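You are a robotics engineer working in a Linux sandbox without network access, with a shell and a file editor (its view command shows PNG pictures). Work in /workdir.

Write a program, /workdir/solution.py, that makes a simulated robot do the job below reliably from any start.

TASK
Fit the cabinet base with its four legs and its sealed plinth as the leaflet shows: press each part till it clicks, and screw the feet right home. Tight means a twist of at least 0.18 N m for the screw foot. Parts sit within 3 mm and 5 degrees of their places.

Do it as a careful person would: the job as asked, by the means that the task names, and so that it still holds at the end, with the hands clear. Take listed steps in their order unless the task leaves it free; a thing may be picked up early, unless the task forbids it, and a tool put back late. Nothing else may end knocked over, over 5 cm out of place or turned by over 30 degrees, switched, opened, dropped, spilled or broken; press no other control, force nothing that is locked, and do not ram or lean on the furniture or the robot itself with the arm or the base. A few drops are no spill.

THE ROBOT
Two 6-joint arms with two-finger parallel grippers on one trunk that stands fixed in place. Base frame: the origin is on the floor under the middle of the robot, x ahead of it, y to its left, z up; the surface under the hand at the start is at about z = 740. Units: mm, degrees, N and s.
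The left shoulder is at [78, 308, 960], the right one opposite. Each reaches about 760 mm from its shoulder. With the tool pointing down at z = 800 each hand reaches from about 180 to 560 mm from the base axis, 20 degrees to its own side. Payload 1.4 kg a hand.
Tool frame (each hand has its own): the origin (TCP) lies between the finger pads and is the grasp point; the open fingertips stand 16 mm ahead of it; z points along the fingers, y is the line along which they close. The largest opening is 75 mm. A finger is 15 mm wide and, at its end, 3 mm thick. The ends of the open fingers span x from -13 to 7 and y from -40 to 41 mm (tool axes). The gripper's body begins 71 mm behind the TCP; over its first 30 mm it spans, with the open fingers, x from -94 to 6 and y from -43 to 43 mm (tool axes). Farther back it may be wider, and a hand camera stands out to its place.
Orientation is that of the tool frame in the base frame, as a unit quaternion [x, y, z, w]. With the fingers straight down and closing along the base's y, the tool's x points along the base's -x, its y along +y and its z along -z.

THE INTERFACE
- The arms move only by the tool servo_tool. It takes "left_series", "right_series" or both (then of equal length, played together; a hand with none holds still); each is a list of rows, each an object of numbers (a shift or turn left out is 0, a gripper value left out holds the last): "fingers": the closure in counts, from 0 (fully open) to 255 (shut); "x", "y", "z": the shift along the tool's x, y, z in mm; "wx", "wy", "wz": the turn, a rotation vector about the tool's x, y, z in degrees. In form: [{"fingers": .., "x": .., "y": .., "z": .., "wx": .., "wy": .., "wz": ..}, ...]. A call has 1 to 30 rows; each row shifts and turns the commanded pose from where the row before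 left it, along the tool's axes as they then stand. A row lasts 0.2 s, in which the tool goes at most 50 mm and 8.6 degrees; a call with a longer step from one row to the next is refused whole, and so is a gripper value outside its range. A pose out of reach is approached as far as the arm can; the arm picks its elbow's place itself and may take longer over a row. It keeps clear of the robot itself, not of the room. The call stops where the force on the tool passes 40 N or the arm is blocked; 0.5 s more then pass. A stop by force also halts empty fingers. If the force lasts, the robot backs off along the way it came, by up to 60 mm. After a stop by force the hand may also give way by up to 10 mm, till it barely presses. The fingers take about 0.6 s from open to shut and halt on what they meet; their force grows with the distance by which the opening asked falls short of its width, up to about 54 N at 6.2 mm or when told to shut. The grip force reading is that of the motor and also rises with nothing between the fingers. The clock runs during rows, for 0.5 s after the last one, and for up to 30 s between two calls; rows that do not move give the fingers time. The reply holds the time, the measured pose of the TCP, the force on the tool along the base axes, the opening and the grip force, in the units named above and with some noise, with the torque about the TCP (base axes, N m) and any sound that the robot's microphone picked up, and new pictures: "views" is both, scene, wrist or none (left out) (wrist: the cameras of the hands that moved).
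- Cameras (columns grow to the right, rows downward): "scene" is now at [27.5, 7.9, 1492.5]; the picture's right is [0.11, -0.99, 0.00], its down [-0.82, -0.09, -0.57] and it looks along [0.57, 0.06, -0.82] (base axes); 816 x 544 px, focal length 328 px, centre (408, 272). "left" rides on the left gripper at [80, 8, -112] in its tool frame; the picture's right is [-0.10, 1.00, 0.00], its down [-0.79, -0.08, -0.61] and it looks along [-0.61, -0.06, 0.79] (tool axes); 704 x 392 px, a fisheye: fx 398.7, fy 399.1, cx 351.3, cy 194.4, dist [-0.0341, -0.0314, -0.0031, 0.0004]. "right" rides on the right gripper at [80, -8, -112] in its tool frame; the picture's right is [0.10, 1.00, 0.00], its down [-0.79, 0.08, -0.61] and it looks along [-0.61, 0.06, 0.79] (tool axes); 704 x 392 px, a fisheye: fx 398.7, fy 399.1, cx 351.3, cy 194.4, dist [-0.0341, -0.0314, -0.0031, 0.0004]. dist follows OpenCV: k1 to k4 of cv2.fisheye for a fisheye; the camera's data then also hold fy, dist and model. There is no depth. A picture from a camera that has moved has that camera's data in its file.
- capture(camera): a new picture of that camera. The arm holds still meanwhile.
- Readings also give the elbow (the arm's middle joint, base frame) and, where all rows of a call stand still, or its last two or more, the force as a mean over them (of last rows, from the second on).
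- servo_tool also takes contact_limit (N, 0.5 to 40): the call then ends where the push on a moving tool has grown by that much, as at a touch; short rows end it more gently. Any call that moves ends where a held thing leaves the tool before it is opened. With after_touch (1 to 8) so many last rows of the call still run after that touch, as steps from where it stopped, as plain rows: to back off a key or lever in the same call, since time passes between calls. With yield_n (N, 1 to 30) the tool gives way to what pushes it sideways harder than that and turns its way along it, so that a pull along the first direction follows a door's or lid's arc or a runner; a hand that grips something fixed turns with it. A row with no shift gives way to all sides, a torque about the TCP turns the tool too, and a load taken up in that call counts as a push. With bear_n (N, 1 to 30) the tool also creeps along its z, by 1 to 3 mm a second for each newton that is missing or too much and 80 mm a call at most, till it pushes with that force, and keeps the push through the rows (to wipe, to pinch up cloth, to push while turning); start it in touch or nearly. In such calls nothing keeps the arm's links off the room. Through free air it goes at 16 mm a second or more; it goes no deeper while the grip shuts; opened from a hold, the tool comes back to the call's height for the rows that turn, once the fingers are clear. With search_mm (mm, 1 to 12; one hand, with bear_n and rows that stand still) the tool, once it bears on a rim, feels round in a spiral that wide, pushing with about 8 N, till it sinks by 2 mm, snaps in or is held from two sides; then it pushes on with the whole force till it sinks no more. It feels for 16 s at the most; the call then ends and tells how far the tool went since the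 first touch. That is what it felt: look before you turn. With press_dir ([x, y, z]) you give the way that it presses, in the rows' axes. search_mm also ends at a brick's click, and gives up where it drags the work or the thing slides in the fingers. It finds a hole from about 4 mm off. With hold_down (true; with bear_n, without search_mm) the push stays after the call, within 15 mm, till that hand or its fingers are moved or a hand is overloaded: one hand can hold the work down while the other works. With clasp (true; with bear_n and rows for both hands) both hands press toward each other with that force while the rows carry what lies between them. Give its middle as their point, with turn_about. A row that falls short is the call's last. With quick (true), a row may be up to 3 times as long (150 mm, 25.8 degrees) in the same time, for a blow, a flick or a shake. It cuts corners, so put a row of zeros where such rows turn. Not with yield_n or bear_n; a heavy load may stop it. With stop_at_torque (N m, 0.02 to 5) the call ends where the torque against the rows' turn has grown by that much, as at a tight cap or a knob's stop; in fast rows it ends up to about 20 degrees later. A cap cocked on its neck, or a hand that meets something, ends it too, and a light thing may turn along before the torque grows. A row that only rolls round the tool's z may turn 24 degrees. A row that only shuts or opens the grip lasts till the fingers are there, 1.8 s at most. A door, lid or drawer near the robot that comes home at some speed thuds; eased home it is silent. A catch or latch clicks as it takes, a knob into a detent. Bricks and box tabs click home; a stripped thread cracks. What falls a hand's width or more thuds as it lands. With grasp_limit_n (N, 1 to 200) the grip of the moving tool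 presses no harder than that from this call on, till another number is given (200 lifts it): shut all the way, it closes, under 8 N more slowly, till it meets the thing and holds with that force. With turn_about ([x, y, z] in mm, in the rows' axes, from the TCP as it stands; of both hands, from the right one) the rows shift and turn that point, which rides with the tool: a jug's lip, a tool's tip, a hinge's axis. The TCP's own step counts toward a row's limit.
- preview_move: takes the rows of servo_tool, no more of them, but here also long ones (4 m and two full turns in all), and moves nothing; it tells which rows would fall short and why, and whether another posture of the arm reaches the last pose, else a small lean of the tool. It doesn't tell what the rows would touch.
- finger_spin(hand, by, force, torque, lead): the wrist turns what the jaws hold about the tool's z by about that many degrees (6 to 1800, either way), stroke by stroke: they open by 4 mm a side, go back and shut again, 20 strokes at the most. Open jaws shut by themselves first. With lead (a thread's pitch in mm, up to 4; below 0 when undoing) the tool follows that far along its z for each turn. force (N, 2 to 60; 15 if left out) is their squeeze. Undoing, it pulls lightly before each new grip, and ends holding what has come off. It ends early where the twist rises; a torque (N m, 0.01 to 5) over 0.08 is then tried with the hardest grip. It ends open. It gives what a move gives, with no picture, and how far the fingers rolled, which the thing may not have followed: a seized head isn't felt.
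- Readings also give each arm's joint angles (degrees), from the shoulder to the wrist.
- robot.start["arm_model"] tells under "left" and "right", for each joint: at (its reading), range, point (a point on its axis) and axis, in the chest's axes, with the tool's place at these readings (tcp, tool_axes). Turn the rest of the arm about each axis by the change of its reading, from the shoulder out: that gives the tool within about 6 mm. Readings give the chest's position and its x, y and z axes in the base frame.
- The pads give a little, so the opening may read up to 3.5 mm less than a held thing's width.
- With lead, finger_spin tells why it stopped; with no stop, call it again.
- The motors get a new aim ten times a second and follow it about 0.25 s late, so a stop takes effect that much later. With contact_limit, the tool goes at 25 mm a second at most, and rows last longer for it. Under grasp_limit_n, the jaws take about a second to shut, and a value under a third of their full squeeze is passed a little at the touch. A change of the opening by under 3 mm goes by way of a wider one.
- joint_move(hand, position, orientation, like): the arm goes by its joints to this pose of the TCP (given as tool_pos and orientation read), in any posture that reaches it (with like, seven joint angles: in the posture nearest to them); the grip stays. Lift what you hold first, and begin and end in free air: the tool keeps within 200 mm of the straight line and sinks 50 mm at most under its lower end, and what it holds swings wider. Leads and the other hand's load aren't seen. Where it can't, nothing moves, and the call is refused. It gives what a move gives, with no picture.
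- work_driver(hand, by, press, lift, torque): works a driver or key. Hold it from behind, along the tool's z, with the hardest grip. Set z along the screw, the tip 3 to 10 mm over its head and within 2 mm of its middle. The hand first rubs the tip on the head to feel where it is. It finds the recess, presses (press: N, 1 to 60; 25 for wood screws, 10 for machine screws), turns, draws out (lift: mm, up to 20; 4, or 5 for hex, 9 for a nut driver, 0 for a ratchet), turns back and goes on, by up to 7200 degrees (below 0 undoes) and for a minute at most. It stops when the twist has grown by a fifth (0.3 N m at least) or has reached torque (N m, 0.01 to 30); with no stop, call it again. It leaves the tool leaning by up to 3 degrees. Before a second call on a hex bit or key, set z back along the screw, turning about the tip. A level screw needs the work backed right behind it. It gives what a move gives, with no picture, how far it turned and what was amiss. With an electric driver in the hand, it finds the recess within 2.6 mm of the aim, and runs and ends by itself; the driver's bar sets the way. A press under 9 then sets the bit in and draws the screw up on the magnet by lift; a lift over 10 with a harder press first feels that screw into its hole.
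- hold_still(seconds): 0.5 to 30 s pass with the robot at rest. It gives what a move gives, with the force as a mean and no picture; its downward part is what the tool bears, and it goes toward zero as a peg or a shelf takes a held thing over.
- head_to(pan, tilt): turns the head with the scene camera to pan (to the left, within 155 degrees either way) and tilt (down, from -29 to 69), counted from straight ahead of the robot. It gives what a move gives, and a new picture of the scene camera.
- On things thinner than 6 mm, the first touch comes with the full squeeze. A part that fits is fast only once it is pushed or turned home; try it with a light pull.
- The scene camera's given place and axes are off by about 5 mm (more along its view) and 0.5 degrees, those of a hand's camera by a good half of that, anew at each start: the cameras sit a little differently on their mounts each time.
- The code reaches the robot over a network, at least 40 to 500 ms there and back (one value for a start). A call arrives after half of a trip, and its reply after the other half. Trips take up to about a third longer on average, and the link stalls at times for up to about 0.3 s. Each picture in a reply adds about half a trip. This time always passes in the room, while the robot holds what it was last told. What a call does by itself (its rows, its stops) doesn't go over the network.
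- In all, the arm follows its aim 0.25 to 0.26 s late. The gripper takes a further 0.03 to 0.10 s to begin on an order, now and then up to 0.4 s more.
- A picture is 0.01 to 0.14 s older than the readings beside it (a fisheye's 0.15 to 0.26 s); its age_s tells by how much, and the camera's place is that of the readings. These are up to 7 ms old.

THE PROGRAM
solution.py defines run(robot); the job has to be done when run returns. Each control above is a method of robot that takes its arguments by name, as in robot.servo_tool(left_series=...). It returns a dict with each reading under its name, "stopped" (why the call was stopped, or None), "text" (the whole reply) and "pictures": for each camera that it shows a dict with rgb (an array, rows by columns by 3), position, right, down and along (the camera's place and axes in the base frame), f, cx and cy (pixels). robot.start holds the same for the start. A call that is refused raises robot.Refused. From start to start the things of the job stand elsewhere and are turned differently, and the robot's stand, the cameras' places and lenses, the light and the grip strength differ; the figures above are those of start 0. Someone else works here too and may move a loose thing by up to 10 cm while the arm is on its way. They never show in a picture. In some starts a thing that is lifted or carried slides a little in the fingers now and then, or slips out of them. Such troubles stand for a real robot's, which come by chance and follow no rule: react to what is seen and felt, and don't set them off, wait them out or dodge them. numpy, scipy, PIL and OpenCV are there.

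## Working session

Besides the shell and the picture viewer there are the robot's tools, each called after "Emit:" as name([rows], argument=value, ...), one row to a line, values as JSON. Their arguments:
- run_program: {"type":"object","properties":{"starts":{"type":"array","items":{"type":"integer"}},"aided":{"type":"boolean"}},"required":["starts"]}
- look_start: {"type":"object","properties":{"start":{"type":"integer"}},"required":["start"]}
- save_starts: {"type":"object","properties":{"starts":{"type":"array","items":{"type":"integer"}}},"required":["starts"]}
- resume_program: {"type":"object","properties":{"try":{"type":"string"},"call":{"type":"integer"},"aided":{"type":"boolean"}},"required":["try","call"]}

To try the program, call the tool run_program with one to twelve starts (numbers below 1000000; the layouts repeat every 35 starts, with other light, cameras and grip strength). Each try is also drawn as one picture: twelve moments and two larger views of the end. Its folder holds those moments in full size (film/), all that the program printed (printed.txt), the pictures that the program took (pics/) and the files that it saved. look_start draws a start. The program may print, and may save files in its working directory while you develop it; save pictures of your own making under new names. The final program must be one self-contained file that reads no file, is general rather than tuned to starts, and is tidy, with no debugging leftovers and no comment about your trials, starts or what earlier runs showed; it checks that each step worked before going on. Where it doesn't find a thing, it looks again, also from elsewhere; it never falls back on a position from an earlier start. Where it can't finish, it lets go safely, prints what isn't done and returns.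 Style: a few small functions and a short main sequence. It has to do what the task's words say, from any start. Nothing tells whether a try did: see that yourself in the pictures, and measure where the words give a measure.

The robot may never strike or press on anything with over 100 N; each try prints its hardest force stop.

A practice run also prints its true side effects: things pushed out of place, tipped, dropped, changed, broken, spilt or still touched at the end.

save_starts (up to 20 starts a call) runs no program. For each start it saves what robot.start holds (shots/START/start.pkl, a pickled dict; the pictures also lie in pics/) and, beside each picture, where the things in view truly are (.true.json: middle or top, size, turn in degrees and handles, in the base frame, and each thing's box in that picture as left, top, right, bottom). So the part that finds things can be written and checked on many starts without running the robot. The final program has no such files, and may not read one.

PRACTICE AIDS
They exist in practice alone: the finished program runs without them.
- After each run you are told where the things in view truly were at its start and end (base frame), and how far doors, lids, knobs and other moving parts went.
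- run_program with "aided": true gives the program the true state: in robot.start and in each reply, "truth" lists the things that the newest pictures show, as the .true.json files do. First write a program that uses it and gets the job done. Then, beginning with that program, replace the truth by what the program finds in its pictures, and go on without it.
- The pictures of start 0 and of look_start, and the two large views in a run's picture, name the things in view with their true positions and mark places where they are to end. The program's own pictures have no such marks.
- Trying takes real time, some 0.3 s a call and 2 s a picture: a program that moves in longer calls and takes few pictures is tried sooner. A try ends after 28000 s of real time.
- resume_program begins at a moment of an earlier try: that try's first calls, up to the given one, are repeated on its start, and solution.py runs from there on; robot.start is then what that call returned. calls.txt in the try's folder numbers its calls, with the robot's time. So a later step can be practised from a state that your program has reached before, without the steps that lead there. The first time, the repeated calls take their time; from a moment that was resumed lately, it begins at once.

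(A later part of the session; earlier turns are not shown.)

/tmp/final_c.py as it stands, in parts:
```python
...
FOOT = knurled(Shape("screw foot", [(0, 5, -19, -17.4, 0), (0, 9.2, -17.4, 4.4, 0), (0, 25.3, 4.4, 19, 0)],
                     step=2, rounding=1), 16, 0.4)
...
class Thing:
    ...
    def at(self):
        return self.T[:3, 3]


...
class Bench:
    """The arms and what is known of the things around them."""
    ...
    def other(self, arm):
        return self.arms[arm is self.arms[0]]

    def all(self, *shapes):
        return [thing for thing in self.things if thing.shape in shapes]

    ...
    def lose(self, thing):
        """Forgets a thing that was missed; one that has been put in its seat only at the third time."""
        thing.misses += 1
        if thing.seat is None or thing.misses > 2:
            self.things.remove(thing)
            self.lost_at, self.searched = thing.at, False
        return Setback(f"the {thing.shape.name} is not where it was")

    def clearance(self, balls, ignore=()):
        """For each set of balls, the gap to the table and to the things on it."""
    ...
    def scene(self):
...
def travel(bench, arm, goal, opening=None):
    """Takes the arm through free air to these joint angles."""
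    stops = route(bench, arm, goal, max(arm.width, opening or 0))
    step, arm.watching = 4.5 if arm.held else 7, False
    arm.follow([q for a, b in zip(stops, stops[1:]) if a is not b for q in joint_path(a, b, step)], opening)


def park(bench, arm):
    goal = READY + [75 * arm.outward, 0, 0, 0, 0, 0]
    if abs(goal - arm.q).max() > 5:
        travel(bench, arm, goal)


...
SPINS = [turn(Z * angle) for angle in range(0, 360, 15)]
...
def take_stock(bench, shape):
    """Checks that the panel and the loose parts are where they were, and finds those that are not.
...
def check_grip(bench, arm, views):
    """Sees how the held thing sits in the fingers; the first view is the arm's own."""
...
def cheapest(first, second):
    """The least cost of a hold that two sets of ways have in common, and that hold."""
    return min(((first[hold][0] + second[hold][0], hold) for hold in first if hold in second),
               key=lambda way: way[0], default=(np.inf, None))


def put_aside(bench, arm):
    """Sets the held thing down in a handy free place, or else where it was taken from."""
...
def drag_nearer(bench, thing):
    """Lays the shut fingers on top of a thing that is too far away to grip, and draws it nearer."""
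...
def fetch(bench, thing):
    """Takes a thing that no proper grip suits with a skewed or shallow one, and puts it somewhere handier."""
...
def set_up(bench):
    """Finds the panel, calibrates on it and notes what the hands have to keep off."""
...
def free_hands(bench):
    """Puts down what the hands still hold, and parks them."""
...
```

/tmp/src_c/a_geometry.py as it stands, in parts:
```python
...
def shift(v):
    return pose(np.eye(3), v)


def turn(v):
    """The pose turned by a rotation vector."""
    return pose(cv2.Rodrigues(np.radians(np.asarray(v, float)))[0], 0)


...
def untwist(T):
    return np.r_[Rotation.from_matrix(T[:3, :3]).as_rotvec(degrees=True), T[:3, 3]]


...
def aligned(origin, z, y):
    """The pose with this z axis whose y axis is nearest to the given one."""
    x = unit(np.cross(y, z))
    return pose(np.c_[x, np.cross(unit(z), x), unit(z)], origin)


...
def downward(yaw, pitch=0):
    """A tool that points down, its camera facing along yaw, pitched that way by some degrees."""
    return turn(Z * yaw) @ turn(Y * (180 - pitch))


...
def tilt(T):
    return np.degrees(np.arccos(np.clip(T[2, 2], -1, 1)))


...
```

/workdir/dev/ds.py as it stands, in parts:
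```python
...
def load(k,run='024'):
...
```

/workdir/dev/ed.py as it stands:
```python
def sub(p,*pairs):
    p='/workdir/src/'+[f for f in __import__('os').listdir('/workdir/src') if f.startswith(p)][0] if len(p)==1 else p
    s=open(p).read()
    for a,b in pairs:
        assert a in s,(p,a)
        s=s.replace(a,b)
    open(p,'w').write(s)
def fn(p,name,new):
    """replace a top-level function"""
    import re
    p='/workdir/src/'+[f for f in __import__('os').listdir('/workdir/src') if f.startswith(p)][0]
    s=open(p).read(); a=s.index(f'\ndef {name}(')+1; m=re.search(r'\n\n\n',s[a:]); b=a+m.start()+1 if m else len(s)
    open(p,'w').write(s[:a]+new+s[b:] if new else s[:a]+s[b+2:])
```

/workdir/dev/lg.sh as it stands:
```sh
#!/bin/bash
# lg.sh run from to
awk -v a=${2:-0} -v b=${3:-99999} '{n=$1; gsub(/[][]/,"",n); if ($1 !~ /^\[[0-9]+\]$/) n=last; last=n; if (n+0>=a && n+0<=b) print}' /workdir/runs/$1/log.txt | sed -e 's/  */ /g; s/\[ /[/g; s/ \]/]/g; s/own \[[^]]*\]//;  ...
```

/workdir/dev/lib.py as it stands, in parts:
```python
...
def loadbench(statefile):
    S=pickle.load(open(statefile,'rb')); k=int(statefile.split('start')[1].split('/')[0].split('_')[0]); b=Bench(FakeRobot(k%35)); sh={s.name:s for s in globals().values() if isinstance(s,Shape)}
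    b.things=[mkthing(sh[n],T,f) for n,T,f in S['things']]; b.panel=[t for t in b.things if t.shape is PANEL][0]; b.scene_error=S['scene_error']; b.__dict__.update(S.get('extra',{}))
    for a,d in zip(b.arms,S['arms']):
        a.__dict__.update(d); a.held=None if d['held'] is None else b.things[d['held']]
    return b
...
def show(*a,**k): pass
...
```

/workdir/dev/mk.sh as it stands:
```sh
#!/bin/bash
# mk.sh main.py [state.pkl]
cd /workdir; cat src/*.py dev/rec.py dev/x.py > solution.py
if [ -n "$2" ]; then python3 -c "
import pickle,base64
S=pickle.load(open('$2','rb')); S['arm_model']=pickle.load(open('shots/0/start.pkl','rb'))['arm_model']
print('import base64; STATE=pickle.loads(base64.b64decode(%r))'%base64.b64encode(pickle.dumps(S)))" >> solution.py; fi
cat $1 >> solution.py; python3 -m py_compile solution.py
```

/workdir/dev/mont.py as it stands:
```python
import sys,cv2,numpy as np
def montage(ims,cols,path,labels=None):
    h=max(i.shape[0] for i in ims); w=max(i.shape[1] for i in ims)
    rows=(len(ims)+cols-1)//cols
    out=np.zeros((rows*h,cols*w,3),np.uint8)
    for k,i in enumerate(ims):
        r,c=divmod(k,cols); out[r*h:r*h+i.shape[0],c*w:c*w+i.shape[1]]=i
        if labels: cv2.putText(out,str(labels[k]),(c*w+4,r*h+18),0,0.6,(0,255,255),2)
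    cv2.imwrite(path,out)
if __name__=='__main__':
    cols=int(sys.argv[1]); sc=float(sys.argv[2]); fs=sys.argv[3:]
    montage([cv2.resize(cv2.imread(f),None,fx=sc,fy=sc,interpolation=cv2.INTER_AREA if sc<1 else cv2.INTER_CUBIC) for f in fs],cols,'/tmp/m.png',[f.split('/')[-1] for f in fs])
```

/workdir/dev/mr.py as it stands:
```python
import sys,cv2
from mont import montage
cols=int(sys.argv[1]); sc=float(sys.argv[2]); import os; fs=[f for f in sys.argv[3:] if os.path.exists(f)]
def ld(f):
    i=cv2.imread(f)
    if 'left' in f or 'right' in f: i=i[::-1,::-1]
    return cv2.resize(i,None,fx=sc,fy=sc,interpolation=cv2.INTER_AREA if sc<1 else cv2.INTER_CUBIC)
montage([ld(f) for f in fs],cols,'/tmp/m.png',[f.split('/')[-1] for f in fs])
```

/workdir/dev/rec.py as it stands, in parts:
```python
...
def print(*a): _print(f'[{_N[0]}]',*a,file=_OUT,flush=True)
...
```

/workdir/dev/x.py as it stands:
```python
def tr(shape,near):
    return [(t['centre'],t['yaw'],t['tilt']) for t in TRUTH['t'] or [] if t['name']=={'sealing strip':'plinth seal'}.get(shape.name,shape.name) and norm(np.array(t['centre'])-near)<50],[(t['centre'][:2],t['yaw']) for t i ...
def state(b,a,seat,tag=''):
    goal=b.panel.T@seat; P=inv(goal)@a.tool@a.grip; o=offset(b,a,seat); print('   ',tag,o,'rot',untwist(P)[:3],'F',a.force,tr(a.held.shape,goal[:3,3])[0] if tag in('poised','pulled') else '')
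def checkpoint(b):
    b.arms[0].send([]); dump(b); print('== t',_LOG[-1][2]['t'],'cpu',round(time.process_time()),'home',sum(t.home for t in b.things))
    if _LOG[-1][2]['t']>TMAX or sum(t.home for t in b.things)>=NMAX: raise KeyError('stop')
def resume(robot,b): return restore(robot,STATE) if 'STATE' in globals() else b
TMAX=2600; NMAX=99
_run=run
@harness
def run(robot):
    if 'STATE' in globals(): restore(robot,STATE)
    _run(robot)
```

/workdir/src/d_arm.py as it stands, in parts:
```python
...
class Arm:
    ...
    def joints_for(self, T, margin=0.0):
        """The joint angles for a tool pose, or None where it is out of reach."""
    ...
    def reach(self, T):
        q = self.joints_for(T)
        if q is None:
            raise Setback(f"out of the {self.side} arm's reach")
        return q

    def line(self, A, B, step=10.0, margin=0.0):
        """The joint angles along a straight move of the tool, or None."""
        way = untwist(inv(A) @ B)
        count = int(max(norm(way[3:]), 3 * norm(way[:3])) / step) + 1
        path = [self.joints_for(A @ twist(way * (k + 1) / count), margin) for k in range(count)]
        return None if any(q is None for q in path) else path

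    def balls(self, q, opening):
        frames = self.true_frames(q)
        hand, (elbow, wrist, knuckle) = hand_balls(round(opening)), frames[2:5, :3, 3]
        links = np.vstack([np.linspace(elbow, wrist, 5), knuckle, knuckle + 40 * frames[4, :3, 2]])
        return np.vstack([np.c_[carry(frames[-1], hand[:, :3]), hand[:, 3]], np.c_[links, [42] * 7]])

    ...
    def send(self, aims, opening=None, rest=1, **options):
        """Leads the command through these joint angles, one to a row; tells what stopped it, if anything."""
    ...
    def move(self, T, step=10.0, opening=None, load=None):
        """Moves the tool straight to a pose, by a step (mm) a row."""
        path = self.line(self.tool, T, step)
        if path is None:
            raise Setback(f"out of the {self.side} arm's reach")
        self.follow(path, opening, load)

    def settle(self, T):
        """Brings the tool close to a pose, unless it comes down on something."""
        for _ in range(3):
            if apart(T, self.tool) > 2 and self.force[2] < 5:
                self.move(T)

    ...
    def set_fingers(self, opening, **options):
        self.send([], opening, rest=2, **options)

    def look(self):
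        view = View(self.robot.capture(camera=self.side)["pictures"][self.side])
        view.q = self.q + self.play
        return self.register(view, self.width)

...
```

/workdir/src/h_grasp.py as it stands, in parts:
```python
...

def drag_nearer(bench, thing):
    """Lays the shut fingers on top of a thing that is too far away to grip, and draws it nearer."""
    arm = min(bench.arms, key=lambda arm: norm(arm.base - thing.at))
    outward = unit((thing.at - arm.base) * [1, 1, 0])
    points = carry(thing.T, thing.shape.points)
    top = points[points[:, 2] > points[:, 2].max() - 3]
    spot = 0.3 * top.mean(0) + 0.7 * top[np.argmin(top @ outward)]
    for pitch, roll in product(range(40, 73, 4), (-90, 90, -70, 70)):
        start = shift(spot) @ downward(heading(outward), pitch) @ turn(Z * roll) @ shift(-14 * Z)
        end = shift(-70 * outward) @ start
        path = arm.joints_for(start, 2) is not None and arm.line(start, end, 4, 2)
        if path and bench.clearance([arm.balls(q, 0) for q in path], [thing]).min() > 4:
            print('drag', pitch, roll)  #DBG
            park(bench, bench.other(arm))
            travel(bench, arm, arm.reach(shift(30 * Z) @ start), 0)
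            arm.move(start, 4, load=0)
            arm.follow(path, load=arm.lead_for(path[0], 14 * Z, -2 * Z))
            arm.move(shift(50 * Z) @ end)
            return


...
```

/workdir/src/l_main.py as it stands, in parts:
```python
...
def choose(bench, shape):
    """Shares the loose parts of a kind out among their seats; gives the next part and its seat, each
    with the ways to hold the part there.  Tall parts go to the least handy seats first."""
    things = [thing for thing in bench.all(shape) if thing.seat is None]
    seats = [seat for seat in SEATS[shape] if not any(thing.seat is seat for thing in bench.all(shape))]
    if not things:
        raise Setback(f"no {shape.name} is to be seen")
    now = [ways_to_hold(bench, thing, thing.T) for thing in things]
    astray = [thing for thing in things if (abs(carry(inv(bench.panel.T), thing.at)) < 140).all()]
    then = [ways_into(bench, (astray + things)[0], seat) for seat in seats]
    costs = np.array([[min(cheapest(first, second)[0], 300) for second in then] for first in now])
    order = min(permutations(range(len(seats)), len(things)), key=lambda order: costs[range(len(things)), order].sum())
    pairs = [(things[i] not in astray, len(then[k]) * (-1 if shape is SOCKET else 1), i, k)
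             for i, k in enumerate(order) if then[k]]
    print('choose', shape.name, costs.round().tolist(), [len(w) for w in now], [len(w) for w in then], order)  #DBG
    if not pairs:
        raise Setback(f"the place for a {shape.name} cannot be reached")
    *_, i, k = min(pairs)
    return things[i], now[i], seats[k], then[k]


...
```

```bash
cd /workdir/dev; ls ../runs/036_start134/pics/*scene.png | sed 's/.*\///; s/_.*//' | sort -n | tail -45 | tr '\n' ' '; python3 - <<'E'
import cv2,glob
from mont import montage
ns=sorted(int(f.split('/')[-1][:-10]) for f in glob.glob('/workdir/runs/036_start134/pics/*_scene.png'))
ns=[n for n in ns if n>=413 and n-1 not in ns][:12]
ims=[cv2.resize(cv2.imread(f'/workdir/runs/036_start134/pics/{n:03d}_scene.png')[150:260,390:520],None,fx=2.6,fy=2.6,interpolation=cv2.INTER_CUBIC) for n in ns]
montage(ims,4,'/tmp/m.png',[str(n) for n in ns])
E
for r in 027_start29 030_start64; do grep -n "part screw foot\|drag\|fetch " ../runs/$r/log.txt | sed 's/  */ /g' | cut -c1-120; done
```

```text
223 248 274 298 325 347 378 385 413 427 428 463 464 505 506 545 546 585 586 616 617 635 636 675 676 703 704 713 714 723 724 733 734 743 744 753 754 763 764 773 774 783 784 802 803 7:[93] part screw foot 0.83 [ 776.6 -225.8 755.7] 1 True
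8:[93] part screw foot 0.83 [486.7 315.9 760.2] 1 True
9:[93] part screw foot 0.83 [626.2 307.6 758.4] 6 True
10:[93] part screw foot 0.83 [ 635.9 -127.4 756.8] 0 True
19:[93] part screw foot 0.47 [516.3 382.3 753.9] 3 False
258:[401] drag 0 52 -90
263:[422] part screw foot 0.42 [ 619.7 -135.4 752.2] 21 False
264:[422] part screw foot 0.25 [ 781.3 -252. 747. ] 12 False
265:[422] part screw foot 0.42 [ 619.7 -135.4 752.2] 21 False
266:[422] part screw foot 0.25 [ 781.3 -252. 747. ] 12 False
267:[422] part screw foot 0.7 [ 796.4 -247.3 758.3] 51 True
268:[422] part screw foot 0.49 [ 621.3 -142.1 761.8] 56 True
271:[423] drag 0 60 -90
275:[442] part screw foot 0.35 [ 611.9 -141.6 757. ] 9 False
276:[442] part screw foot 0.31 [ 778.4 -263.2 757.3] 14 False
277:[442] part screw foot 0.35 [ 611.9 -141.6 757. ] 9 False
278:[442] part screw foot 0.25 [ 788.6 -262.4 753.3] 19 False
279:[442] part screw foot 0.77 [ 799.8 -254.5 756.7] 49 True
280:[442] part screw foot 0.57 [ 621.7 -128.4 754.3] 38 True
283:[443] drag 0 60 -90
287:[461] part screw foot 0.42 [ 783.2 -226.2 754.9] 13 False
288:[461] part screw foot 0.35 [ 613.8 -137.2 753.4] 10 False
289:[461] part screw foot 0.42 [ 783.2 -226.2 754.9] 13 False
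290:[461] part screw foot 0.35 [ 613.8 -137.2 753.4] 10 False
291:[461] part screw foot 0.7 [ 788.6 -230.9 760.6] 57 True
292:[461] part screw foot 0.69 [ 624. -126.1 756.4] 55 True
295:[462] drag 0 56 -90
299:[480] part screw foot 0.35 [ 773.9 -237.8 760.2] 20 False
300:[480] part screw foot 0.34 [ 611.9 -141.3 756. ] 6 False
301:[480] part screw foot 0.35 [ 773.9 -237.8 760.2] 20 False
302:[480] part screw foot 0.3 [ 608.1 -145.1 761.3] 5 False
303:[480] part screw foot 0.66 [ 623.9 -126.5 756.5] 55 True
304:[480] part screw foot 0.55 [ 797.4 -237.1 756. ] 50 False
306:[488] part screw foot 0.44 [ 619.8 -135.1 754.7] 21 False
307:[488] part screw foot 0.36 [ 774.8 -238.2 752.1] 15 False
308:[488] part screw foot 0.35 [ 770.7 -237.6 761.1] 18 False
309:[488] part screw foot 0.34 [ 605.1 -150.9 770.2] 8 False
310:[488] part screw foot 0.68 [ 621.2 -127.4 757.4] 52 True
311:[488] part screw foot 0.54 [ 766.1 -246.2 774. ] 59 True
314:[489] fetch 0.5 1 right [ -6.3 -173.1 0.6 3.8 0. 28.3] 53.29913912163151
319:[507] part screw foot 0.48 [ 784. -236. 754.8] 25 False
320:[507] part screw foot 0.34 [ 613.7 -137.8 759.7] 10 False
321:[507] part screw foot 0.48 [ 784. -236. 754.8] 25 False
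322:[507] part screw foot 0.34 [ 613.7 -137.8 759.7] 10 False
323:[507] part screw foot 0.71 [ 622.8 -126.5 757.6] 55 True
324:[507] part screw foot 0.63 [ 793.7 -235.6 758.3] 52 True
327:[508] fetch 0.5 2 right [ -1.4 167.1 -0.1 0.8 0. 29.2] 61.2404952363903
395:[635] part screw foot 0.36 [ 615.7 -135.6 756.4] 9 False
396:[635] part screw foot 0.36 [ 615.7 -135.6 756.4] 9 False
397:[635] part screw foot 0.74 [ 623.1 -127.3 757.3] 54 True
7:[92] part screw foot 0.91 [627.1 306.5 759.5] 6 True
8:[92] part screw foot 0.9 [ 638.7 -129. 757.9] 1 True
9:[92] part screw foot 0.89 [ 776.6 -227. 757.8] 1 True
10:[92] part screw foot 0.86 [488.6 314.4 762.7] 0 True
18:[92] part screw foot 0.45 [513.5 371.8 764.7] 2 False
244:[399] drag 44 -90
251:[440] part screw foot 0.56 [ 767.4 -229.3 755.4] 28 False
252:[440] part screw foot 0.56 [ 767.4 -229.3 755.4] 28 False
253:[440] part screw foot 0.77 [ 770.6 -228.7 755.5] 45 True
261:[462] part screw foot 0.92 [627.1 306.3 759.4] 6 True
```

View /tmp/m.png

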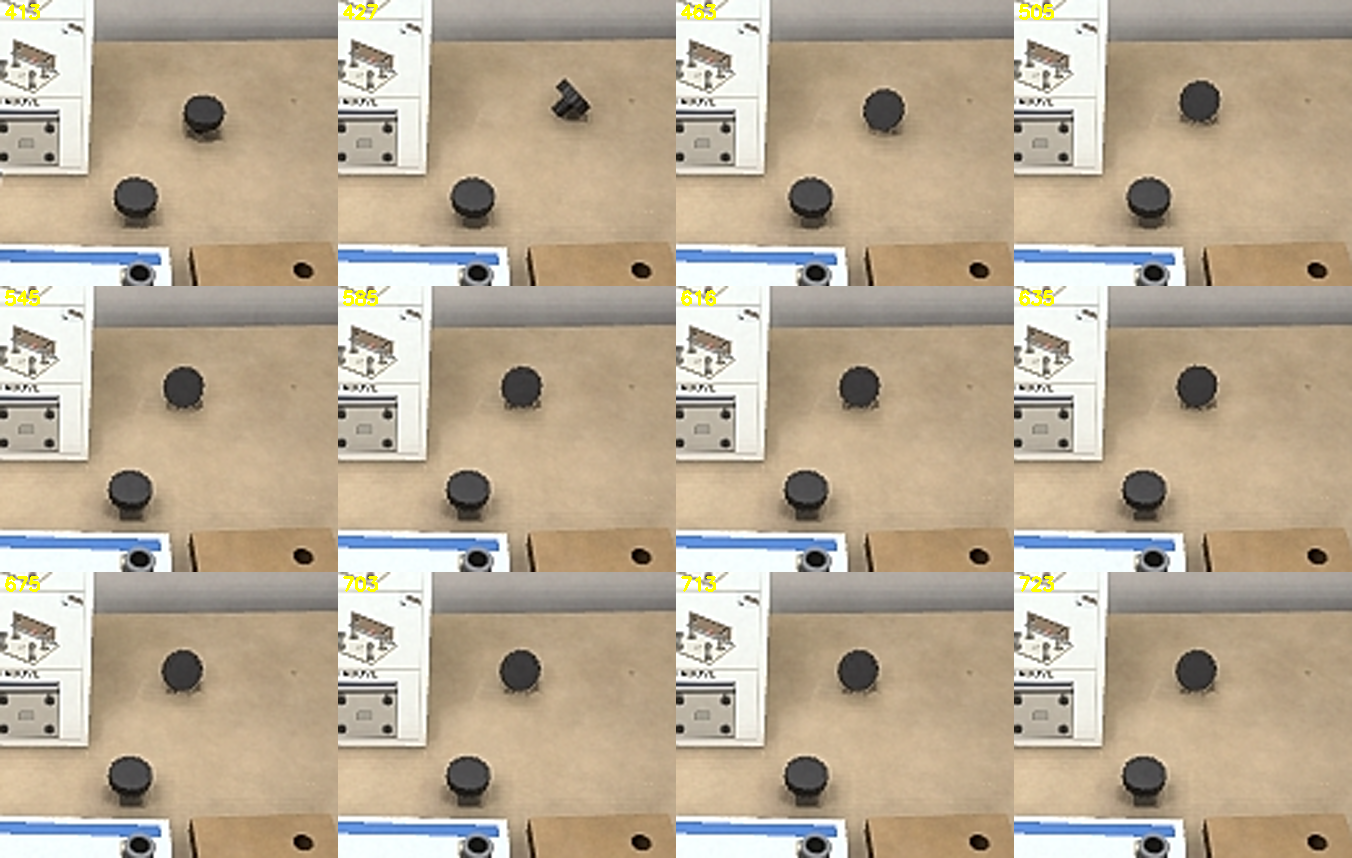

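```bash
cd /workdir/dev; python3 - <<'E'
import json,glob,numpy as np
for k in range(35):
    f=glob.glob(f'/workdir/shots/{k}/pics/*scene*.true.json')
    if not f: print(k,'none'); continue
    T=json.load(open(f[0])); T=T if isinstance(T,list) else T.get('things',T)
    for t in T:
        c=np.array(t['centre']); r=min(np.hypot(c[0]-60,c[1]-s*300) for s in(1,-1))
        if r>625: print(k,t['name'],c,round(r),t.get('tilt'))
E
grep -c "drag \|fetch [0-9]" ../runs/03[0-5]_start*/log.txt | grep -v ":0"; W=170 ./lg.sh 030_start64 398 466; ls ../runs/030_start64/*.pkl | tr '\n' ' '
```

```text
0 screw foot [716. 210. 759.] 662 0
7 screw foot [671. 118. 759.] 638 0
7 screw foot [716. 197. 759.] 664 0
9 screw foot [701. 190. 759.] 650 0
11 screw foot [663.  69. 759.] 646 0
13 leg socket [645. -54. 758.] 635 27
15 screw foot [701. 257. 759.] 642 0
15 leg tube [ 704. -289.  779.] 644 0
17 screw foot [ 698. -228.  759.] 642 0
20 screw foot [654. -45. 759.] 646 0
23 leg tube [651. -18. 779.] 655 0
27 screw foot [635. -22. 759.] 639 0
27 leg tube [ 699. -273.  779.] 640 0
29 screw foot [ 772. -226.  759.] 716 0
30 leg tube [ 554. -735.  779.] 658 0
30 screw foot [ 653. -547.  759.] 642 0
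../runs/030_start45/log.txt:1
../runs/030_start57/log.txt:1
../runs/030_start64/log.txt:1
../runs/030_start84/log.txt:1
../runs/031_start35/log.txt:2
../runs/031_start44/log.txt:1
../runs/035_start115/log.txt:3
../runs/035_start119/log.txt:1
../runs/035_start125/log.txt:1
[399] == t 812.0 cpu 132 home 10
[399] choose screw foot [[48, 79, 48, 48], [44, 38, 39, 44], [300, 300, 300, 300], [37, 54, 28, 37]] [4, 1, 0, 10] [12, 13, 18, 17] (3, 1, 0, 2)
[399] drag 44 -90
[405] Setback: the screw foot is not where it was
[405] 6 ['run', 'work', 'fit_next', 'put_in', 'regrip', 'fetch']
[414] looked right 1 4 0 [1.4]
[415] looked right 1 4 0 [1.4]
[423] looked left 5 19 3 [1.4 0. 1.4 1.4 0.]
[438] looked right 7 53 6 [0.6 1. 1. 0.2 1.4 1.4 0.]
[440] part screw foot 0.56 [767.4 -229.3 755.4] 28 False
[440] part screw foot 0.56 [767.4 -229.3 755.4] 28 False
[440] part screw foot 0.77 [770.6 -228.7 755.5] 45 True
[441] == t 917.4 cpu 148 home 10
[441] choose screw foot [[48, 79, 48, 48], [44, 38, 39, 44], [37, 54, 28, 37], [300, 102, 110, 101]] [4, 1, 10, 1] [12, 13, 18, 17] (0, 1, 2, 3)
[441] plan screw foot left [-115. 45.] pitch 30 [-4.5 0. 20.8] 51
[443] pick screw foot left [627.1 306.5 759.5] 6 0.85 [0. -0. 7.4 0.4 0. 0.5]
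[448] Setback: the screw foot is not where it was
[448] 6 ['run', 'work', 'fit_next', 'put_in', 'pick_up', 'take_hold']
[461] looked left 1 32 2 [0.]
[462] part screw foot 0.92 [627.1 306.3 759.4] 6 True
[463] == t 962.2 cpu 154 home 10
[463] choose screw foot [[44, 38, 39, 44], [37, 54, 28, 37], [300, 102, 110, 101], [47, 79, 47, 47]] [1, 10, 1, 4] [12, 13, 18, 17] (1, 2, 3, 0)
[463] plan screw foot left [-115. 45.] pitch 30 [-4.5 0. 20.8] 51
[465] pick screw foot left [627.1 306.3 759.4] 6 0.86 [0.2 0.1 7.5 -0.2 0.2 0.6]
../runs/030_start64/log.pkl ../runs/030_start64/state0093.pkl ../runs/030_start64/state0119.pkl ../runs/030_start64/state0158.pkl ../runs/030_start64/state0180.pkl ../runs/030_start64/state0234.pkl ../runs/030_start64/state0255.pkl ../runs/030_start64/state0278.pkl ../runs/030_start64/state0302.pkl ../runs/030_start64/state0326.pkl ../runs/030_start64/state0343.pkl ../runs/030_start64/state0369.pkl ../runs/030_start64/state0399.pkl ../runs/030_start64/state0441.pkl ../runs/030_start64/state0463.pkl ../runs/030_start64/state0487.pkl ../runs/030_start64/state0560.pkl ../runs/030_start64/state0584.pkl ../runs/030_start64/state0648.pkl ../runs/030_start64/state0675.pkl ../runs/030_start64/state0745.pkl ../runs/030_start64/state0770.pkl ../runs/030_start64/state0853.pkl ../runs/030_start64/state0885.pkl ../runs/030_start64/state0951.pkl 
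```

```bash
cd /workdir/dev; sed -n 1,96p ../src/a_geometry.py | grep -n -A8 "def downward\|def aligned\|^SPINS\|def tipped"; cat m12.py | head -30; python3 - <<'E'
from ed import *
fn('h','drag_nearer','''def pinch_rim(bench, foot):
    """Takes a foot that is too far away for a grip from above by the rim of its head, with a level hand."""
    ways = []
    for arm, spin, pitch, roll in product(bench.arms, SPINS, (66, 72, 90, 108, 114), (-90, 90)):
        goal, start = (foot.T @ spin @ shift((-out, 0, 11.7)) @ downward(0, pitch) @ turn(Z * roll) @ shift(-16 * Z)
                       for out in (10, 45))
        path = arm.joints_for(shift(25 * Z) @ start, 3) is not None and arm.line(start, goal, 12, 3)
        gap = bench.clearance([arm.balls(q, 42) for q in path], [foot]).min() if path else 0
        if gap > 4:
            ways.append((100 / min(gap, 12) - path[-1][2] + abs(pitch - 90) / 2, arm, start, goal))
    if not ways:
        raise bench.lose(foot)
    _, arm, start, goal = min(ways, key=lambda way: way[0])
    print('pinch', len(ways), _, arm.reach(goal), 180 - tilt(goal), foot.at, tilt(foot.T))  #DBG
    park(bench, bench.other(arm))
    travel(bench, arm, arm.reach(shift(25 * Z) @ start), 42)
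    arm.move(start, 4)
    arm.settle(start)
    show('p', arm.look(), [(FOOT, foot.T)], pad=2); print('  start', untwist(inv(start) @ arm.tool), arm.force)  #DBG
    arm.move(goal, 3)
    show('p', arm.look(), [(FOOT, foot.T)], pad=2); print('  goal', untwist(inv(goal) @ arm.tool), arm.force)  #DBG
    arm.set_fingers(0)
    arm.send([], rest=2)
    print('  grip', arm.width)  #DBG
    if abs(arm.width - 14) > 4:
        raise bench.lose(foot)
    grip = inv(goal) @ foot.T
    axis = Y * np.sign(grip[1, 2])
    arm.held, arm.grip, arm.span, arm.source = foot, aligned(26 * Z - 11.7 * axis, axis, Z), arm.width, foot.T
    arm.move(shift(25 * Z) @ start, 5)
    check_grip(bench, arm, [arm.look()])
''')
sub('h',("""    drag_nearer(bench, thing)
    raise bench.lose(thing)
""","""    if thing.shape is not FOOT:
        raise bench.lose(thing)
    pinch_rim(bench, thing)
"""),("""    arm.move(shift(25 * Z) @ start, 5)
    check_grip(bench, arm, [arm.look()])
""","""    arm.move(shift(25 * Z) @ start, 5)
    check_grip(bench, arm, [arm.look()])
    put_aside(bench, arm)
"""))
sub('l',("""    with the ways to hold the part there.  Tall parts go to the least handy seats first.\"\"\"""","""    with the ways to hold the part there.  Tall parts go to the least handy seats first, and
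    a part that is hard to get at comes last.\"\"\""""),
("""    costs = np.array([[min(cheapest(first, second)[0], 300) for second in then] for first in now])
""","""    costs = np.array([[min(cheapest(first, second)[0], 300) if first else -10 * len(second) for second in then]
                      for first in now])
"""),
("""    pairs = [(things[i] not in astray, len(then[k])""","""    pairs = [(things[i] not in astray, not now[i], len(then[k])"""))
E
cat > t102.py <<'E'
from lib import *
import lib,time
for st in ('030_start64/state0399','027_start29/state0401','027_start29/state0423','027_start29/state0443','027_start29/state0462','030_start64/state0441'):
  for drop in (0,1):
    b=loadbench(f'/workdir/runs/{st}.pkl'); feet=sorted(b.all(FOOT),key=lambda t:-t.at[0]); foot=feet[0]
    if drop: b.things=[t for t in b.things if t not in feet[1:]]
    def stop(*a): raise KeyError
    lib.park=stop; t0=time.time()
    try: pinch_rim(b,foot)
    except KeyError: pass
    except Setback: print('none',foot.at,foot.T[:3,2])
print(time.time()-t0)
E
python3 t102.py
```

```text
61:def aligned(origin, z, y):
62-    """The pose with this z axis whose y axis is nearest to the given one."""
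63-    x = unit(np.cross(y, z))
64-    return pose(np.c_[x, np.cross(unit(z), x), unit(z)], origin)
65-
66-
67-def level(T, height):
68-    """The upright pose at this height that is nearest to T."""
69-    return aligned([*T[:2, 3], height], Z, T[:3, 1])
--
72:def downward(yaw, pitch=0):
73-    """A tool that points down, its camera facing along yaw, pitched that way by some degrees."""
74-    return turn(Z * yaw) @ turn(Y * (180 - pitch))
75-
76-
77:def tipped(slope, roll=0):
78-    return turn(Y * slope) @ turn(Z * roll)
79-
80-
81-def heading(v):
82-    return np.degrees(np.arctan2(v[1], v[0]))
83-
84-
85-def tilt(T):
@harness
def run(robot):
    b=Bench(robot); a=b.arms[0]
    for x in b.arms: park(b,x)
    g=np.array([-36.1,54,-48.8,80.2,13.8,-96.1])
    hi=g-[0,15,0,0,0,0]
    a.follow(joint_path(a.q,hi,7)); _print('hi',a.q-hi,a.aim-a.q,a.force,a.torque)
    for k in range(3):
        a.follow([hi]); _print('again',a.q-hi,a.aim-a.q,a.force,a.torque)
    for d in ([0,0,0,4,0,0],[0,0,0,-6,0,0],[0,0,0,-6,0,0],[0,0,0,-6,0,0],[0,0,0,0,0,0],[0,0,0,0,-14,90],[0,0,0,5,-14,90]):
        a.follow(joint_path(a.q,hi+d,7)); _print(d,a.q-hi-d,a.aim-a.q,a.force,a.torque)
    park(b,a); a.follow([READY+[75,0,0,0,0,0]]); a.follow([READY+[75,0,0,0,0,0]])
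    a.follow(joint_path(a.q,hi,7)+joint_path(hi,g,7)); _print('g',a.q-g,a.aim-a.q,a.force,a.torque)
    for k in range(3):
        a.follow([g]); _print('again',a.q-g,a.aim-a.q,a.force,a.torque)
pinch 10 46.0058485084668 [  6.13  77.78 -21.42 -37.88 -13.73  95.04] 72.94461248289625 [ 776.6  -227.04  758.58] 0.9451248205504524
pinch 13 44.942898583579705 [  6.13  77.78 -21.42 -37.88 -13.73  95.04] 72.94461248289625 [ 776.6  -227.04  758.58] 0.9451248205504524
pinch 10 46.89598097113122 [  5.1   77.84 -21.85 -37.4   15.9  -95.19] 72.71978800593301 [ 776.59 -225.79  758.66] 1.02197926400457
pinch 13 45.38187280957098 [  6.16  77.87 -21.82 -37.69 -13.66  94.63] 72.98575956487102 [ 776.59 -225.79  758.66] 1.02197926400457
none [ 796.4  -247.34  758.51] [ 0.11 -0.76  0.63]
none [ 796.4  -247.34  758.51] [ 0.11 -0.76  0.63]
none [ 799.78 -254.53  758.8 ] [-0.42 -0.62  0.66]
none [ 799.78 -254.53  758.8 ] [-0.42 -0.62  0.66]
none [ 788.59 -230.94  760.59] [-0.75  0.36  0.55]
none [ 788.59 -230.94  760.59] [-0.75  0.36  0.55]
none [ 770.59 -228.69  758.28] [-0.7  -0.13  0.71]
none [ 770.59 -228.69  758.28] [-0.7  -0.13  0.71]
0.10566210746765137
```

```bash
cd /workdir; cmp solution.py /tmp/final_c.py && echo "solution.py = tested final build"; diff -r /tmp/src_c src; grep -n "^SPINS" src/*.py
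```

```text
solution.py = tested final build
diff -r /tmp/src_c/h_grasp.py src/h_grasp.py
218,236c218,249
< def drag_nearer(bench, thing):
<     """Lays the shut fingers on top of a thing that is too far away to grip, and draws it nearer."""
<     arm = min(bench.arms, key=lambda arm: norm(arm.base - thing.at))
<     outward = unit((thing.at - arm.base) * [1, 1, 0])
<     points = carry(thing.T, thing.shape.points)
<     top = points[points[:, 2] > points[:, 2].max() - 3]
<     spot = 0.3 * top.mean(0) + 0.7 * top[np.argmin(top @ outward)]
<     for pitch, roll in product(range(40, 73, 4), (-90, 90, -70, 70)):
<         start = shift(spot) @ downward(heading(outward), pitch) @ turn(Z * roll) @ shift(-14 * Z)
<         end = shift(-70 * outward) @ start
<         path = arm.joints_for(start, 2) is not None and arm.line(start, end, 4, 2)
<         if path and bench.clearance([arm.balls(q, 0) for q in path], [thing]).min() > 4:
<             print('drag', pitch, roll)  #DBG
<             park(bench, bench.other(arm))
<             travel(bench, arm, arm.reach(shift(30 * Z) @ start), 0)
<             arm.move(start, 4, load=0)
<             arm.follow(path, load=arm.lead_for(path[0], 14 * Z, -2 * Z))
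<             arm.move(shift(50 * Z) @ end)
<             return
---
> def pinch_rim(bench, foot):
>     """Takes a foot that is too far away for a grip from above by the rim of its head, with a level hand."""
>     ways = []
>     for arm, spin, pitch, roll in product(bench.arms, SPINS, (66, 72, 90, 108, 114), (-90, 90)):
>         goal, start = (foot.T @ spin @ shift((-out, 0, 11.7)) @ downward(0, pitch) @ turn(Z * roll) @ shift(-16 * Z)
>                        for out in (10, 45))
>         path = arm.joints_for(shift(25 * Z) @ start, 3) is not None and arm.line(start, goal, 12, 3)
>         gap = bench.clearance([arm.balls(q, 42) for q in path], [foot]).min() if path else 0
>         if gap > 4:
>             ways.append((100 / min(gap, 12) - path[-1][2] + abs(pitch - 90) / 2, arm, start, goal))
>     if not ways:
>         raise bench.lose(foot)
>     _, arm, start, goal = min(ways, key=lambda way: way[0])
>     print('pinch', len(ways), _, arm.reach(goal), 180 - tilt(goal), foot.at, tilt(foot.T))  #DBG
>     park(bench, bench.other(arm))
>     travel(bench, arm, arm.reach(shift(25 * Z) @ start), 42)
>     arm.move(start, 4)
>     arm.settle(start)
>     show('p', arm.look(), [(FOOT, foot.T)], pad=2); print('  start', untwist(inv(start) @ arm.tool), arm.force)  #DBG
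>     arm.move(goal, 3)
>     show('p', arm.look(), [(FOOT, foot.T)], pad=2); print('  goal', untwist(inv(goal) @ arm.tool), arm.force)  #DBG
>     arm.set_fingers(0)
>     arm.send([], rest=2)
>     print('  grip', arm.width)  #DBG
>     if abs(arm.width - 14) > 4:
>         raise bench.lose(foot)
>     grip = inv(goal) @ foot.T
>     axis = Y * np.sign(grip[1, 2])
>     arm.held, arm.grip, arm.span, arm.source = foot, aligned(26 * Z - 11.7 * axis, axis, Z), arm.width, foot.T
>     arm.move(shift(25 * Z) @ start, 5)
>     check_grip(bench, arm, [arm.look()])
>     put_aside(bench, arm)
253,254c266,268
<     drag_nearer(bench, thing)
<     raise bench.lose(thing)
---
>     if thing.shape is not FOOT:
>         raise bench.lose(thing)
>     pinch_rim(bench, thing)
diff -r /tmp/src_c/l_main.py src/l_main.py
28c28,29
<     with the ways to hold the part there.  Tall parts go to the least handy seats first."""
---
>     with the ways to hold the part there.  Tall parts go to the least handy seats first, and
>     a part that is hard to get at comes last."""
36c37,38
<     costs = np.array([[min(cheapest(first, second)[0], 300) for second in then] for first in now])
---
>     costs = np.array([[min(cheapest(first, second)[0], 300) if first else -10 * len(second) for second in then]
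>                       for first in now])
38c40
<     pairs = [(things[i] not in astray, len(then[k]) * (-1 if shape is SOCKET else 1), i, k)
---
>     pairs = [(things[i] not in astray, not now[i], len(then[k]) * (-1 if shape is SOCKET else 1), i, k)
src/g_survey.py:92:SPINS = [turn(Z * angle) for angle in range(0, 360, 15)]
```

```bash
cd /workdir; cat > dev/m13.py <<'E'
@harness
def run(robot):
    b=Bench(robot); set_up(b); free_hands(b); take_stock(b,FOOT); checkpoint(b)
    foot=max(b.all(FOOT),key=lambda t:t.at[0])
    try:
        fetch(b,foot)
        _print('put',foot.at,round(tilt(foot.T)))
    except Setback as e: _print('Setback',e); print(traceback.format_exc())
    free_hands(b); b.scene(); _print(tr(FOOT,foot.at)[0])
E
dev/mk.sh dev/m13.py
```

```text
(no output)
```

Emit:
run_program(starts=[29,64,99,134], aided=true)

```text
start 29: the program ran to its end; ended at 276 s after 119 calls; force stops 0; side effects: none; picture: runs/037_start29/film.png
truly, at the start (base frame, mm): cabinet base panel middle [436.0, 5.0, 749.0], turned -93.0 degrees; plinth clip middle [512.0, 234.0, 773.0], turned 80.0 degrees; plinth clip middle [519.0, -239.0, 773.0], turned -66.0 degrees; plinth board middle [503.0, -519.0, 786.0], turned -13.0 degrees; leg socket middle [519.0, 386.0, 757.0], turned -24.0 degrees; leg tube middle [325.0, 230.0, 786.0], turned -90.0 degrees; screw foot middle [485.0, 315.0, 762.0], turned -90.0 degrees; leg socket middle [289.0, -313.0, 771.0], turned -89.0 degrees; leg tube middle [287.0, -228.0, 786.0], turned -89.0 degrees; screw foot middle [634.0, -128.0, 759.0], turned 160.0 degrees; leg socket middle [633.0, 209.0, 757.0], turned 13.0 degrees; leg tube middle [405.0, 230.0, 786.0], turned -90.0 degrees;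 screw foot middle [623.0, 307.0, 760.0], turned -154.0 degrees; leg socket middle [369.0, -311.0, 771.0], turned -89.0 degrees; leg tube middle [367.0, -226.0, 786.0], turned -89.0 degrees; screw foot middle [772.0, -226.0, 759.0], turned -69.0 degrees
truly, at the end (base frame, mm): cabinet base panel middle [436.0, 5.0, 749.0], turned -93.0 degrees; plinth clip middle [512.0, 234.0, 773.0], turned 80.0 degrees; plinth clip middle [519.0, -239.0, 773.0], turned -66.0 degrees; plinth board middle [503.0, -519.0, 786.0], turned -13.0 degrees; leg socket middle [519.0, 386.0, 757.0], turned -24.0 degrees; leg tube middle [325.0, 230.0, 786.0], turned -90.0 degrees; screw foot middle [485.0, 315.0, 762.0], turned -90.0 degrees; leg socket middle [289.0, -313.0, 771.0], turned -89.0 degrees; leg tube middle [287.0, -228.0, 786.0], turned -89.0 degrees; screw foot middle [634.0, -128.0, 759.0], turned 160.0 degrees; leg socket middle [633.0, 209.0, 757.0], turned 13.0 degrees; leg tube middle [405.0, 230.0, 786.0], turned -90.0 degrees; screw foot middle [623.0, 307.0, 760.0], turned -154.0 degrees; leg socket middle [369.0, -311.0, 771.0], turned -89.0 degrees; leg tube middle [367.0, -226.0, 786.0], turned -89.0 degrees; screw foot middle [638.0, -331.0, 766.0], turned 176.0 degrees
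put [ 640.  -330.   765.7] 90
[([638.0, -331.0, 766.0], 176.0, 90)]

start 64: the program ran to its end; ended at 270 s after 114 calls; force stops 0; side effects: none; picture: runs/037_start64/film.png
truly, at the start (base frame, mm): cabinet base panel middle [436.0, 5.0, 749.0], turned -93.0 degrees; plinth clip middle [512.0, 234.0, 773.0], turned 80.0 degrees; plinth clip middle [519.0, -239.0, 773.0], turned -66.0 degrees; plinth board middle [503.0, -519.0, 786.0], turned -13.0 degrees; leg socket middle [519.0, 386.0, 757.0], turned -24.0 degrees; leg tube middle [325.0, 230.0, 786.0], turned -90.0 degrees; screw foot middle [485.0, 315.0, 762.0], turned -90.0 degrees; leg socket middle [289.0, -313.0, 771.0], turned -89.0 degrees; leg tube middle [287.0, -228.0, 786.0], turned -89.0 degrees; screw foot middle [634.0, -128.0, 759.0], turned 160.0 degrees; leg socket middle [633.0, 209.0, 757.0], turned 13.0 degrees; leg tube middle [405.0, 230.0, 786.0], turned -90.0 degrees; screw foot middle [623.0, 307.0, 760.0], turned -154.0 degrees; leg socket middle [369.0, -311.0, 771.0], turned -89.0 degrees; leg tube middle [367.0, -226.0, 786.0], turned -89.0 degrees; screw foot middle [772.0, -226.0, 759.0], turned -69.0 degrees
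truly, at the end (base frame, mm): cabinet base panel middle [436.0, 5.0, 749.0], turned -93.0 degrees; plinth clip middle [512.0, 234.0, 773.0], turned 80.0 degrees; plinth clip middle [519.0, -239.0, 773.0], turned -66.0 degrees; plinth board middle [503.0, -519.0, 786.0], turned -13.0 degrees; leg socket middle [519.0, 386.0, 757.0], turned -24.0 degrees; leg tube middle [325.0, 230.0, 786.0], turned -90.0 degrees; screw foot middle [485.0, 315.0, 762.0], turned -90.0 degrees; leg socket middle [289.0, -313.0, 771.0], turned -89.0 degrees; leg tube middle [287.0, -228.0, 786.0], turned -89.0 degrees; screw foot middle [634.0, -128.0, 759.0], turned 160.0 degrees; leg socket middle [633.0, 209.0, 757.0], turned 13.0 degrees; leg tube middle [405.0, 230.0, 786.0], turned -90.0 degrees; screw foot middle [623.0, 307.0, 760.0], turned -154.0 degrees; leg socket middle [369.0, -311.0, 771.0], turned -89.0 degrees; leg tube middle [367.0, -226.0, 786.0], turned -89.0 degrees; screw foot middle [420.0, -8.0, 784.0], turned -145.0 degrees
put [416.9 -13.2 783.7] 90
[([420.0, -8.0, 784.0], -145.0, 90)]

start 99: the program ran to its end; ended at 290 s after 119 calls; force stops 0; side effects: none; picture: runs/037_start99/film.png
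truly, at the start (base frame, mm): cabinet base panel middle [436.0, 5.0, 749.0], turned -93.0 degrees; plinth clip middle [512.0, 234.0, 773.0], turned 80.0 degrees; plinth clip middle [519.0, -239.0, 773.0], turned -66.0 degrees; plinth board middle [503.0, -519.0, 786.0], turned -13.0 degrees; leg socket middle [519.0, 386.0, 757.0], turned -24.0 degrees; leg tube middle [325.0, 230.0, 786.0], turned -90.0 degrees; screw foot middle [485.0, 315.0, 762.0], turned -90.0 degrees; leg socket middle [289.0, -313.0, 771.0], turned -89.0 degrees; leg tube middle [287.0, -228.0, 786.0], turned -89.0 degrees; screw foot middle [634.0, -128.0, 759.0], turned 160.0 degrees; leg socket middle [633.0, 209.0, 757.0], turned 13.0 degrees; leg tube middle [405.0, 230.0, 786.0], turned -90.0 degrees; screw foot middle [623.0, 307.0, 760.0], turned -154.0 degrees; leg socket middle [369.0, -311.0, 771.0], turned -89.0 degrees; leg tube middle [367.0, -226.0, 786.0], turned -89.0 degrees; screw foot middle [772.0, -226.0, 759.0], turned -69.0 degrees
truly, at the end (base frame, mm): cabinet base panel middle [436.0, 5.0, 749.0], turned -93.0 degrees; plinth clip middle [512.0, 234.0, 773.0], turned 80.0 degrees; plinth clip middle [519.0, -239.0, 773.0], turned -66.0 degrees; plinth board middle [503.0, -519.0, 786.0], turned -13.0 degrees; leg socket middle [519.0, 386.0, 757.0], turned -24.0 degrees; leg tube middle [325.0, 230.0, 786.0], turned -90.0 degrees; screw foot middle [485.0, 315.0, 762.0], turned -90.0 degrees; leg socket middle [289.0, -313.0, 771.0], turned -89.0 degrees; leg tube middle [287.0, -228.0, 786.0], turned -89.0 degrees; screw foot middle [634.0, -128.0, 759.0], turned 160.0 degrees; leg socket middle [633.0, 209.0, 757.0], turned 13.0 degrees; leg tube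 middle [405.0, 230.0, 786.0], turned -90.0 degrees; screw foot middle [623.0, 307.0, 760.0], turned -154.0 degrees; leg socket middle [369.0, -311.0, 771.0], turned -89.0 degrees; leg tube middle [367.0, -226.0, 786.0], turned -89.0 degrees; screw foot middle [654.0, -405.0, 766.0], turned -8.0 degrees
put [ 630.  -400.   765.7] 90
[([654.0, -405.0, 766.0], -8.0, 90)]

start 134: the program ran to its end; ended at 280 s after 122 calls; force stops 0; side effects: none; picture: runs/037_start134/film.png
truly, at the start (base frame, mm): cabinet base panel middle [436.0, 5.0, 749.0], turned -93.0 degrees; plinth clip middle [512.0, 234.0, 773.0], turned 80.0 degrees; plinth clip middle [519.0, -239.0, 773.0], turned -66.0 degrees; plinth board middle [503.0, -519.0, 786.0], turned -13.0 degrees; leg socket middle [519.0, 386.0, 757.0], turned -24.0 degrees; leg tube middle [325.0, 230.0, 786.0], turned -90.0 degrees; screw foot middle [485.0, 315.0, 762.0], turned -90.0 degrees; leg socket middle [289.0, -313.0, 771.0], turned -89.0 degrees; leg tube middle [287.0, -228.0, 786.0], turned -89.0 degrees; screw foot middle [634.0, -128.0, 759.0], turned 160.0 degrees; leg socket middle [633.0, 209.0, 757.0], turned 13.0 degrees; leg tube middle [405.0, 230.0, 786.0], turned -90.0 degrees; screw foot middle [623.0, 307.0, 760.0], turned -154.0 degrees; leg socket middle [369.0, -311.0, 771.0], turned -89.0 degrees; leg tube middle [367.0, -226.0, 786.0], turned -89.0 degrees; screw foot middle [772.0, -226.0, 759.0], turned -69.0 degrees
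truly, at the end (base frame, mm): cabinet base panel middle [436.0, 5.0, 749.0], turned -93.0 degrees; plinth clip middle [512.0, 234.0, 773.0], turned 80.0 degrees; plinth clip middle [519.0, -239.0, 773.0], turned -66.0 degrees; plinth board middle [503.0, -519.0, 786.0], turned -13.0 degrees; leg socket middle [519.0, 386.0, 757.0], turned -24.0 degrees; leg tube middle [325.0, 230.0, 786.0], turned -90.0 degrees; screw foot middle [485.0, 315.0, 762.0], turned -90.0 degrees; leg socket middle [289.0, -313.0, 771.0], turned -89.0 degrees; leg tube middle [287.0, -228.0, 786.0], turned -89.0 degrees; screw foot middle [634.0, -128.0, 759.0], turned 160.0 degrees; leg socket middle [633.0, 209.0, 757.0], turned 13.0 degrees; leg tube middle [405.0, 230.0, 786.0], turned -90.0 degrees; screw foot middle [623.0, 307.0, 760.0], turned -154.0 degrees; leg socket middle [369.0, -311.0, 771.0], turned -89.0 degrees; leg tube middle [367.0, -226.0, 786.0], turned -89.0 degrees; screw foot middle [403.0, 76.0, 776.0], turned -22.0 degrees
Setback the right arm was stopped in row 7 (right hand): the held thing left the tool; the commanded pose is now the measured one
[]
```

```bash
cd /workdir; for k in 29 64 99 134; do echo == $k; grep -A14 "pinch" runs/037_start$k/log.txt | sed -e 's/  */ /g; s/\[ /[/g' | cut -c1-150 | head -12; done; cd dev; python3 mr.py 4 0.8 $(for k in 29 64 99 134; do ls ../runs/037_start$k/d*_p.jpg | tail -1; done) $(for k in 29 64 99 134; do ls ../runs/037_start$k/d*_h0.jpg | tail -1; done)
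```

```text
== 29
[95] pinch 8 47.09309927946333 [4.6 75.1 -23. -26.9 17.2 -97.8] 66.5489668430876 [774.7 -226.8 758.6] 0.9006146001105707
[100] start [-0.1 0.3 -0. 0.7 -0.9 0.8] [0.7 -0.6 0.4]
[102] goal [0.4 0.4 -0. 1.5 -1.5 -2.3] [-2.8 -0.2 2.1]
[104] grip 15.1
[106] inhand 0.65 [0.3 -0.3 6.7 -3.7 8.8 0.1] 15.1
[119] real 304.17321944236755 cpu 68.24473588800001 pics 43
== 64
[91] pinch 9 47.78514784816295 [5.9 75.4 -23.4 -27.5 13.1 -95.6] 66.7790929425219 [777.5 -226.2 758.6] 0.9951282835034206
[95] start [0.2 0.4 0.2 1. -1.3 -0.1] [-3.5 -0.6 0.8]
[97] goal [0.2 0.2 -0.2 1.1 -1.8 0.3] [-0.5 -0.2 0.6]
[99] grip 14.9
[101] inhand 0.8 [0.9 0.4 2.7 -0.4 0.1 0. ] 14.9
[114] real 300.7210268974304 cpu 63.216092836 pics 41
== 99
[94] pinch 8 46.43797449162925 [5.4 74.8 -22.1 -28.1 -11.1 95.2] 66.8507930106611 [771.9 -225.9 758.6] 0.8556065301831752
[100] start [-0. -0.3 -0.1 -0.5 -0. 0.2] [-2.6 -0.9 0.8]
[102] goal [-0.3 0.1 -0.2 1.3 1.6 -0.4] [-3.3 0.9 0.8]
[104] grip 15.0
[106] inhand 0.71 [-1.1 0.5 -2.7 0.5 4.8 -0.2] 15.0
[119] real 308.53813910484314 cpu 70.722845841 pics 42
== 134
[99] pinch 8 48.48799676760959 [6.3 75.6 -23.9 -27.8 11.5 -94.6] 66.96154536916444 [778.3 -223.8 758.6] 1.0502696180368503
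[106] start [-0.1 -0.3 0.2 0.7 2.4 0.2] [0.2 -0.3 -0.6]
[108] goal [0.7 0.3 -0.2 1.1 -6.9 -1.6] [-3.1 0.4 1.4]
[110] grip 15.0
[112] inhand 0.69 [-0.2 0.5 3.2 -0.9 6.7 -0.4] 15.0
[114] >> ['stopped in row 7 (right hand): the held thing left the tool; the commanded pose is now the measured one'] stopped in row 7 (right hand): th
[114] Traceback (most recent call last):
 File "solution.py", line 2309, in run
 fetch(b,foot)
 ~~~~~^^^^^^^^
 File "solution.py", line 1631, in fetch
 pinch_rim(bench, thing)
```

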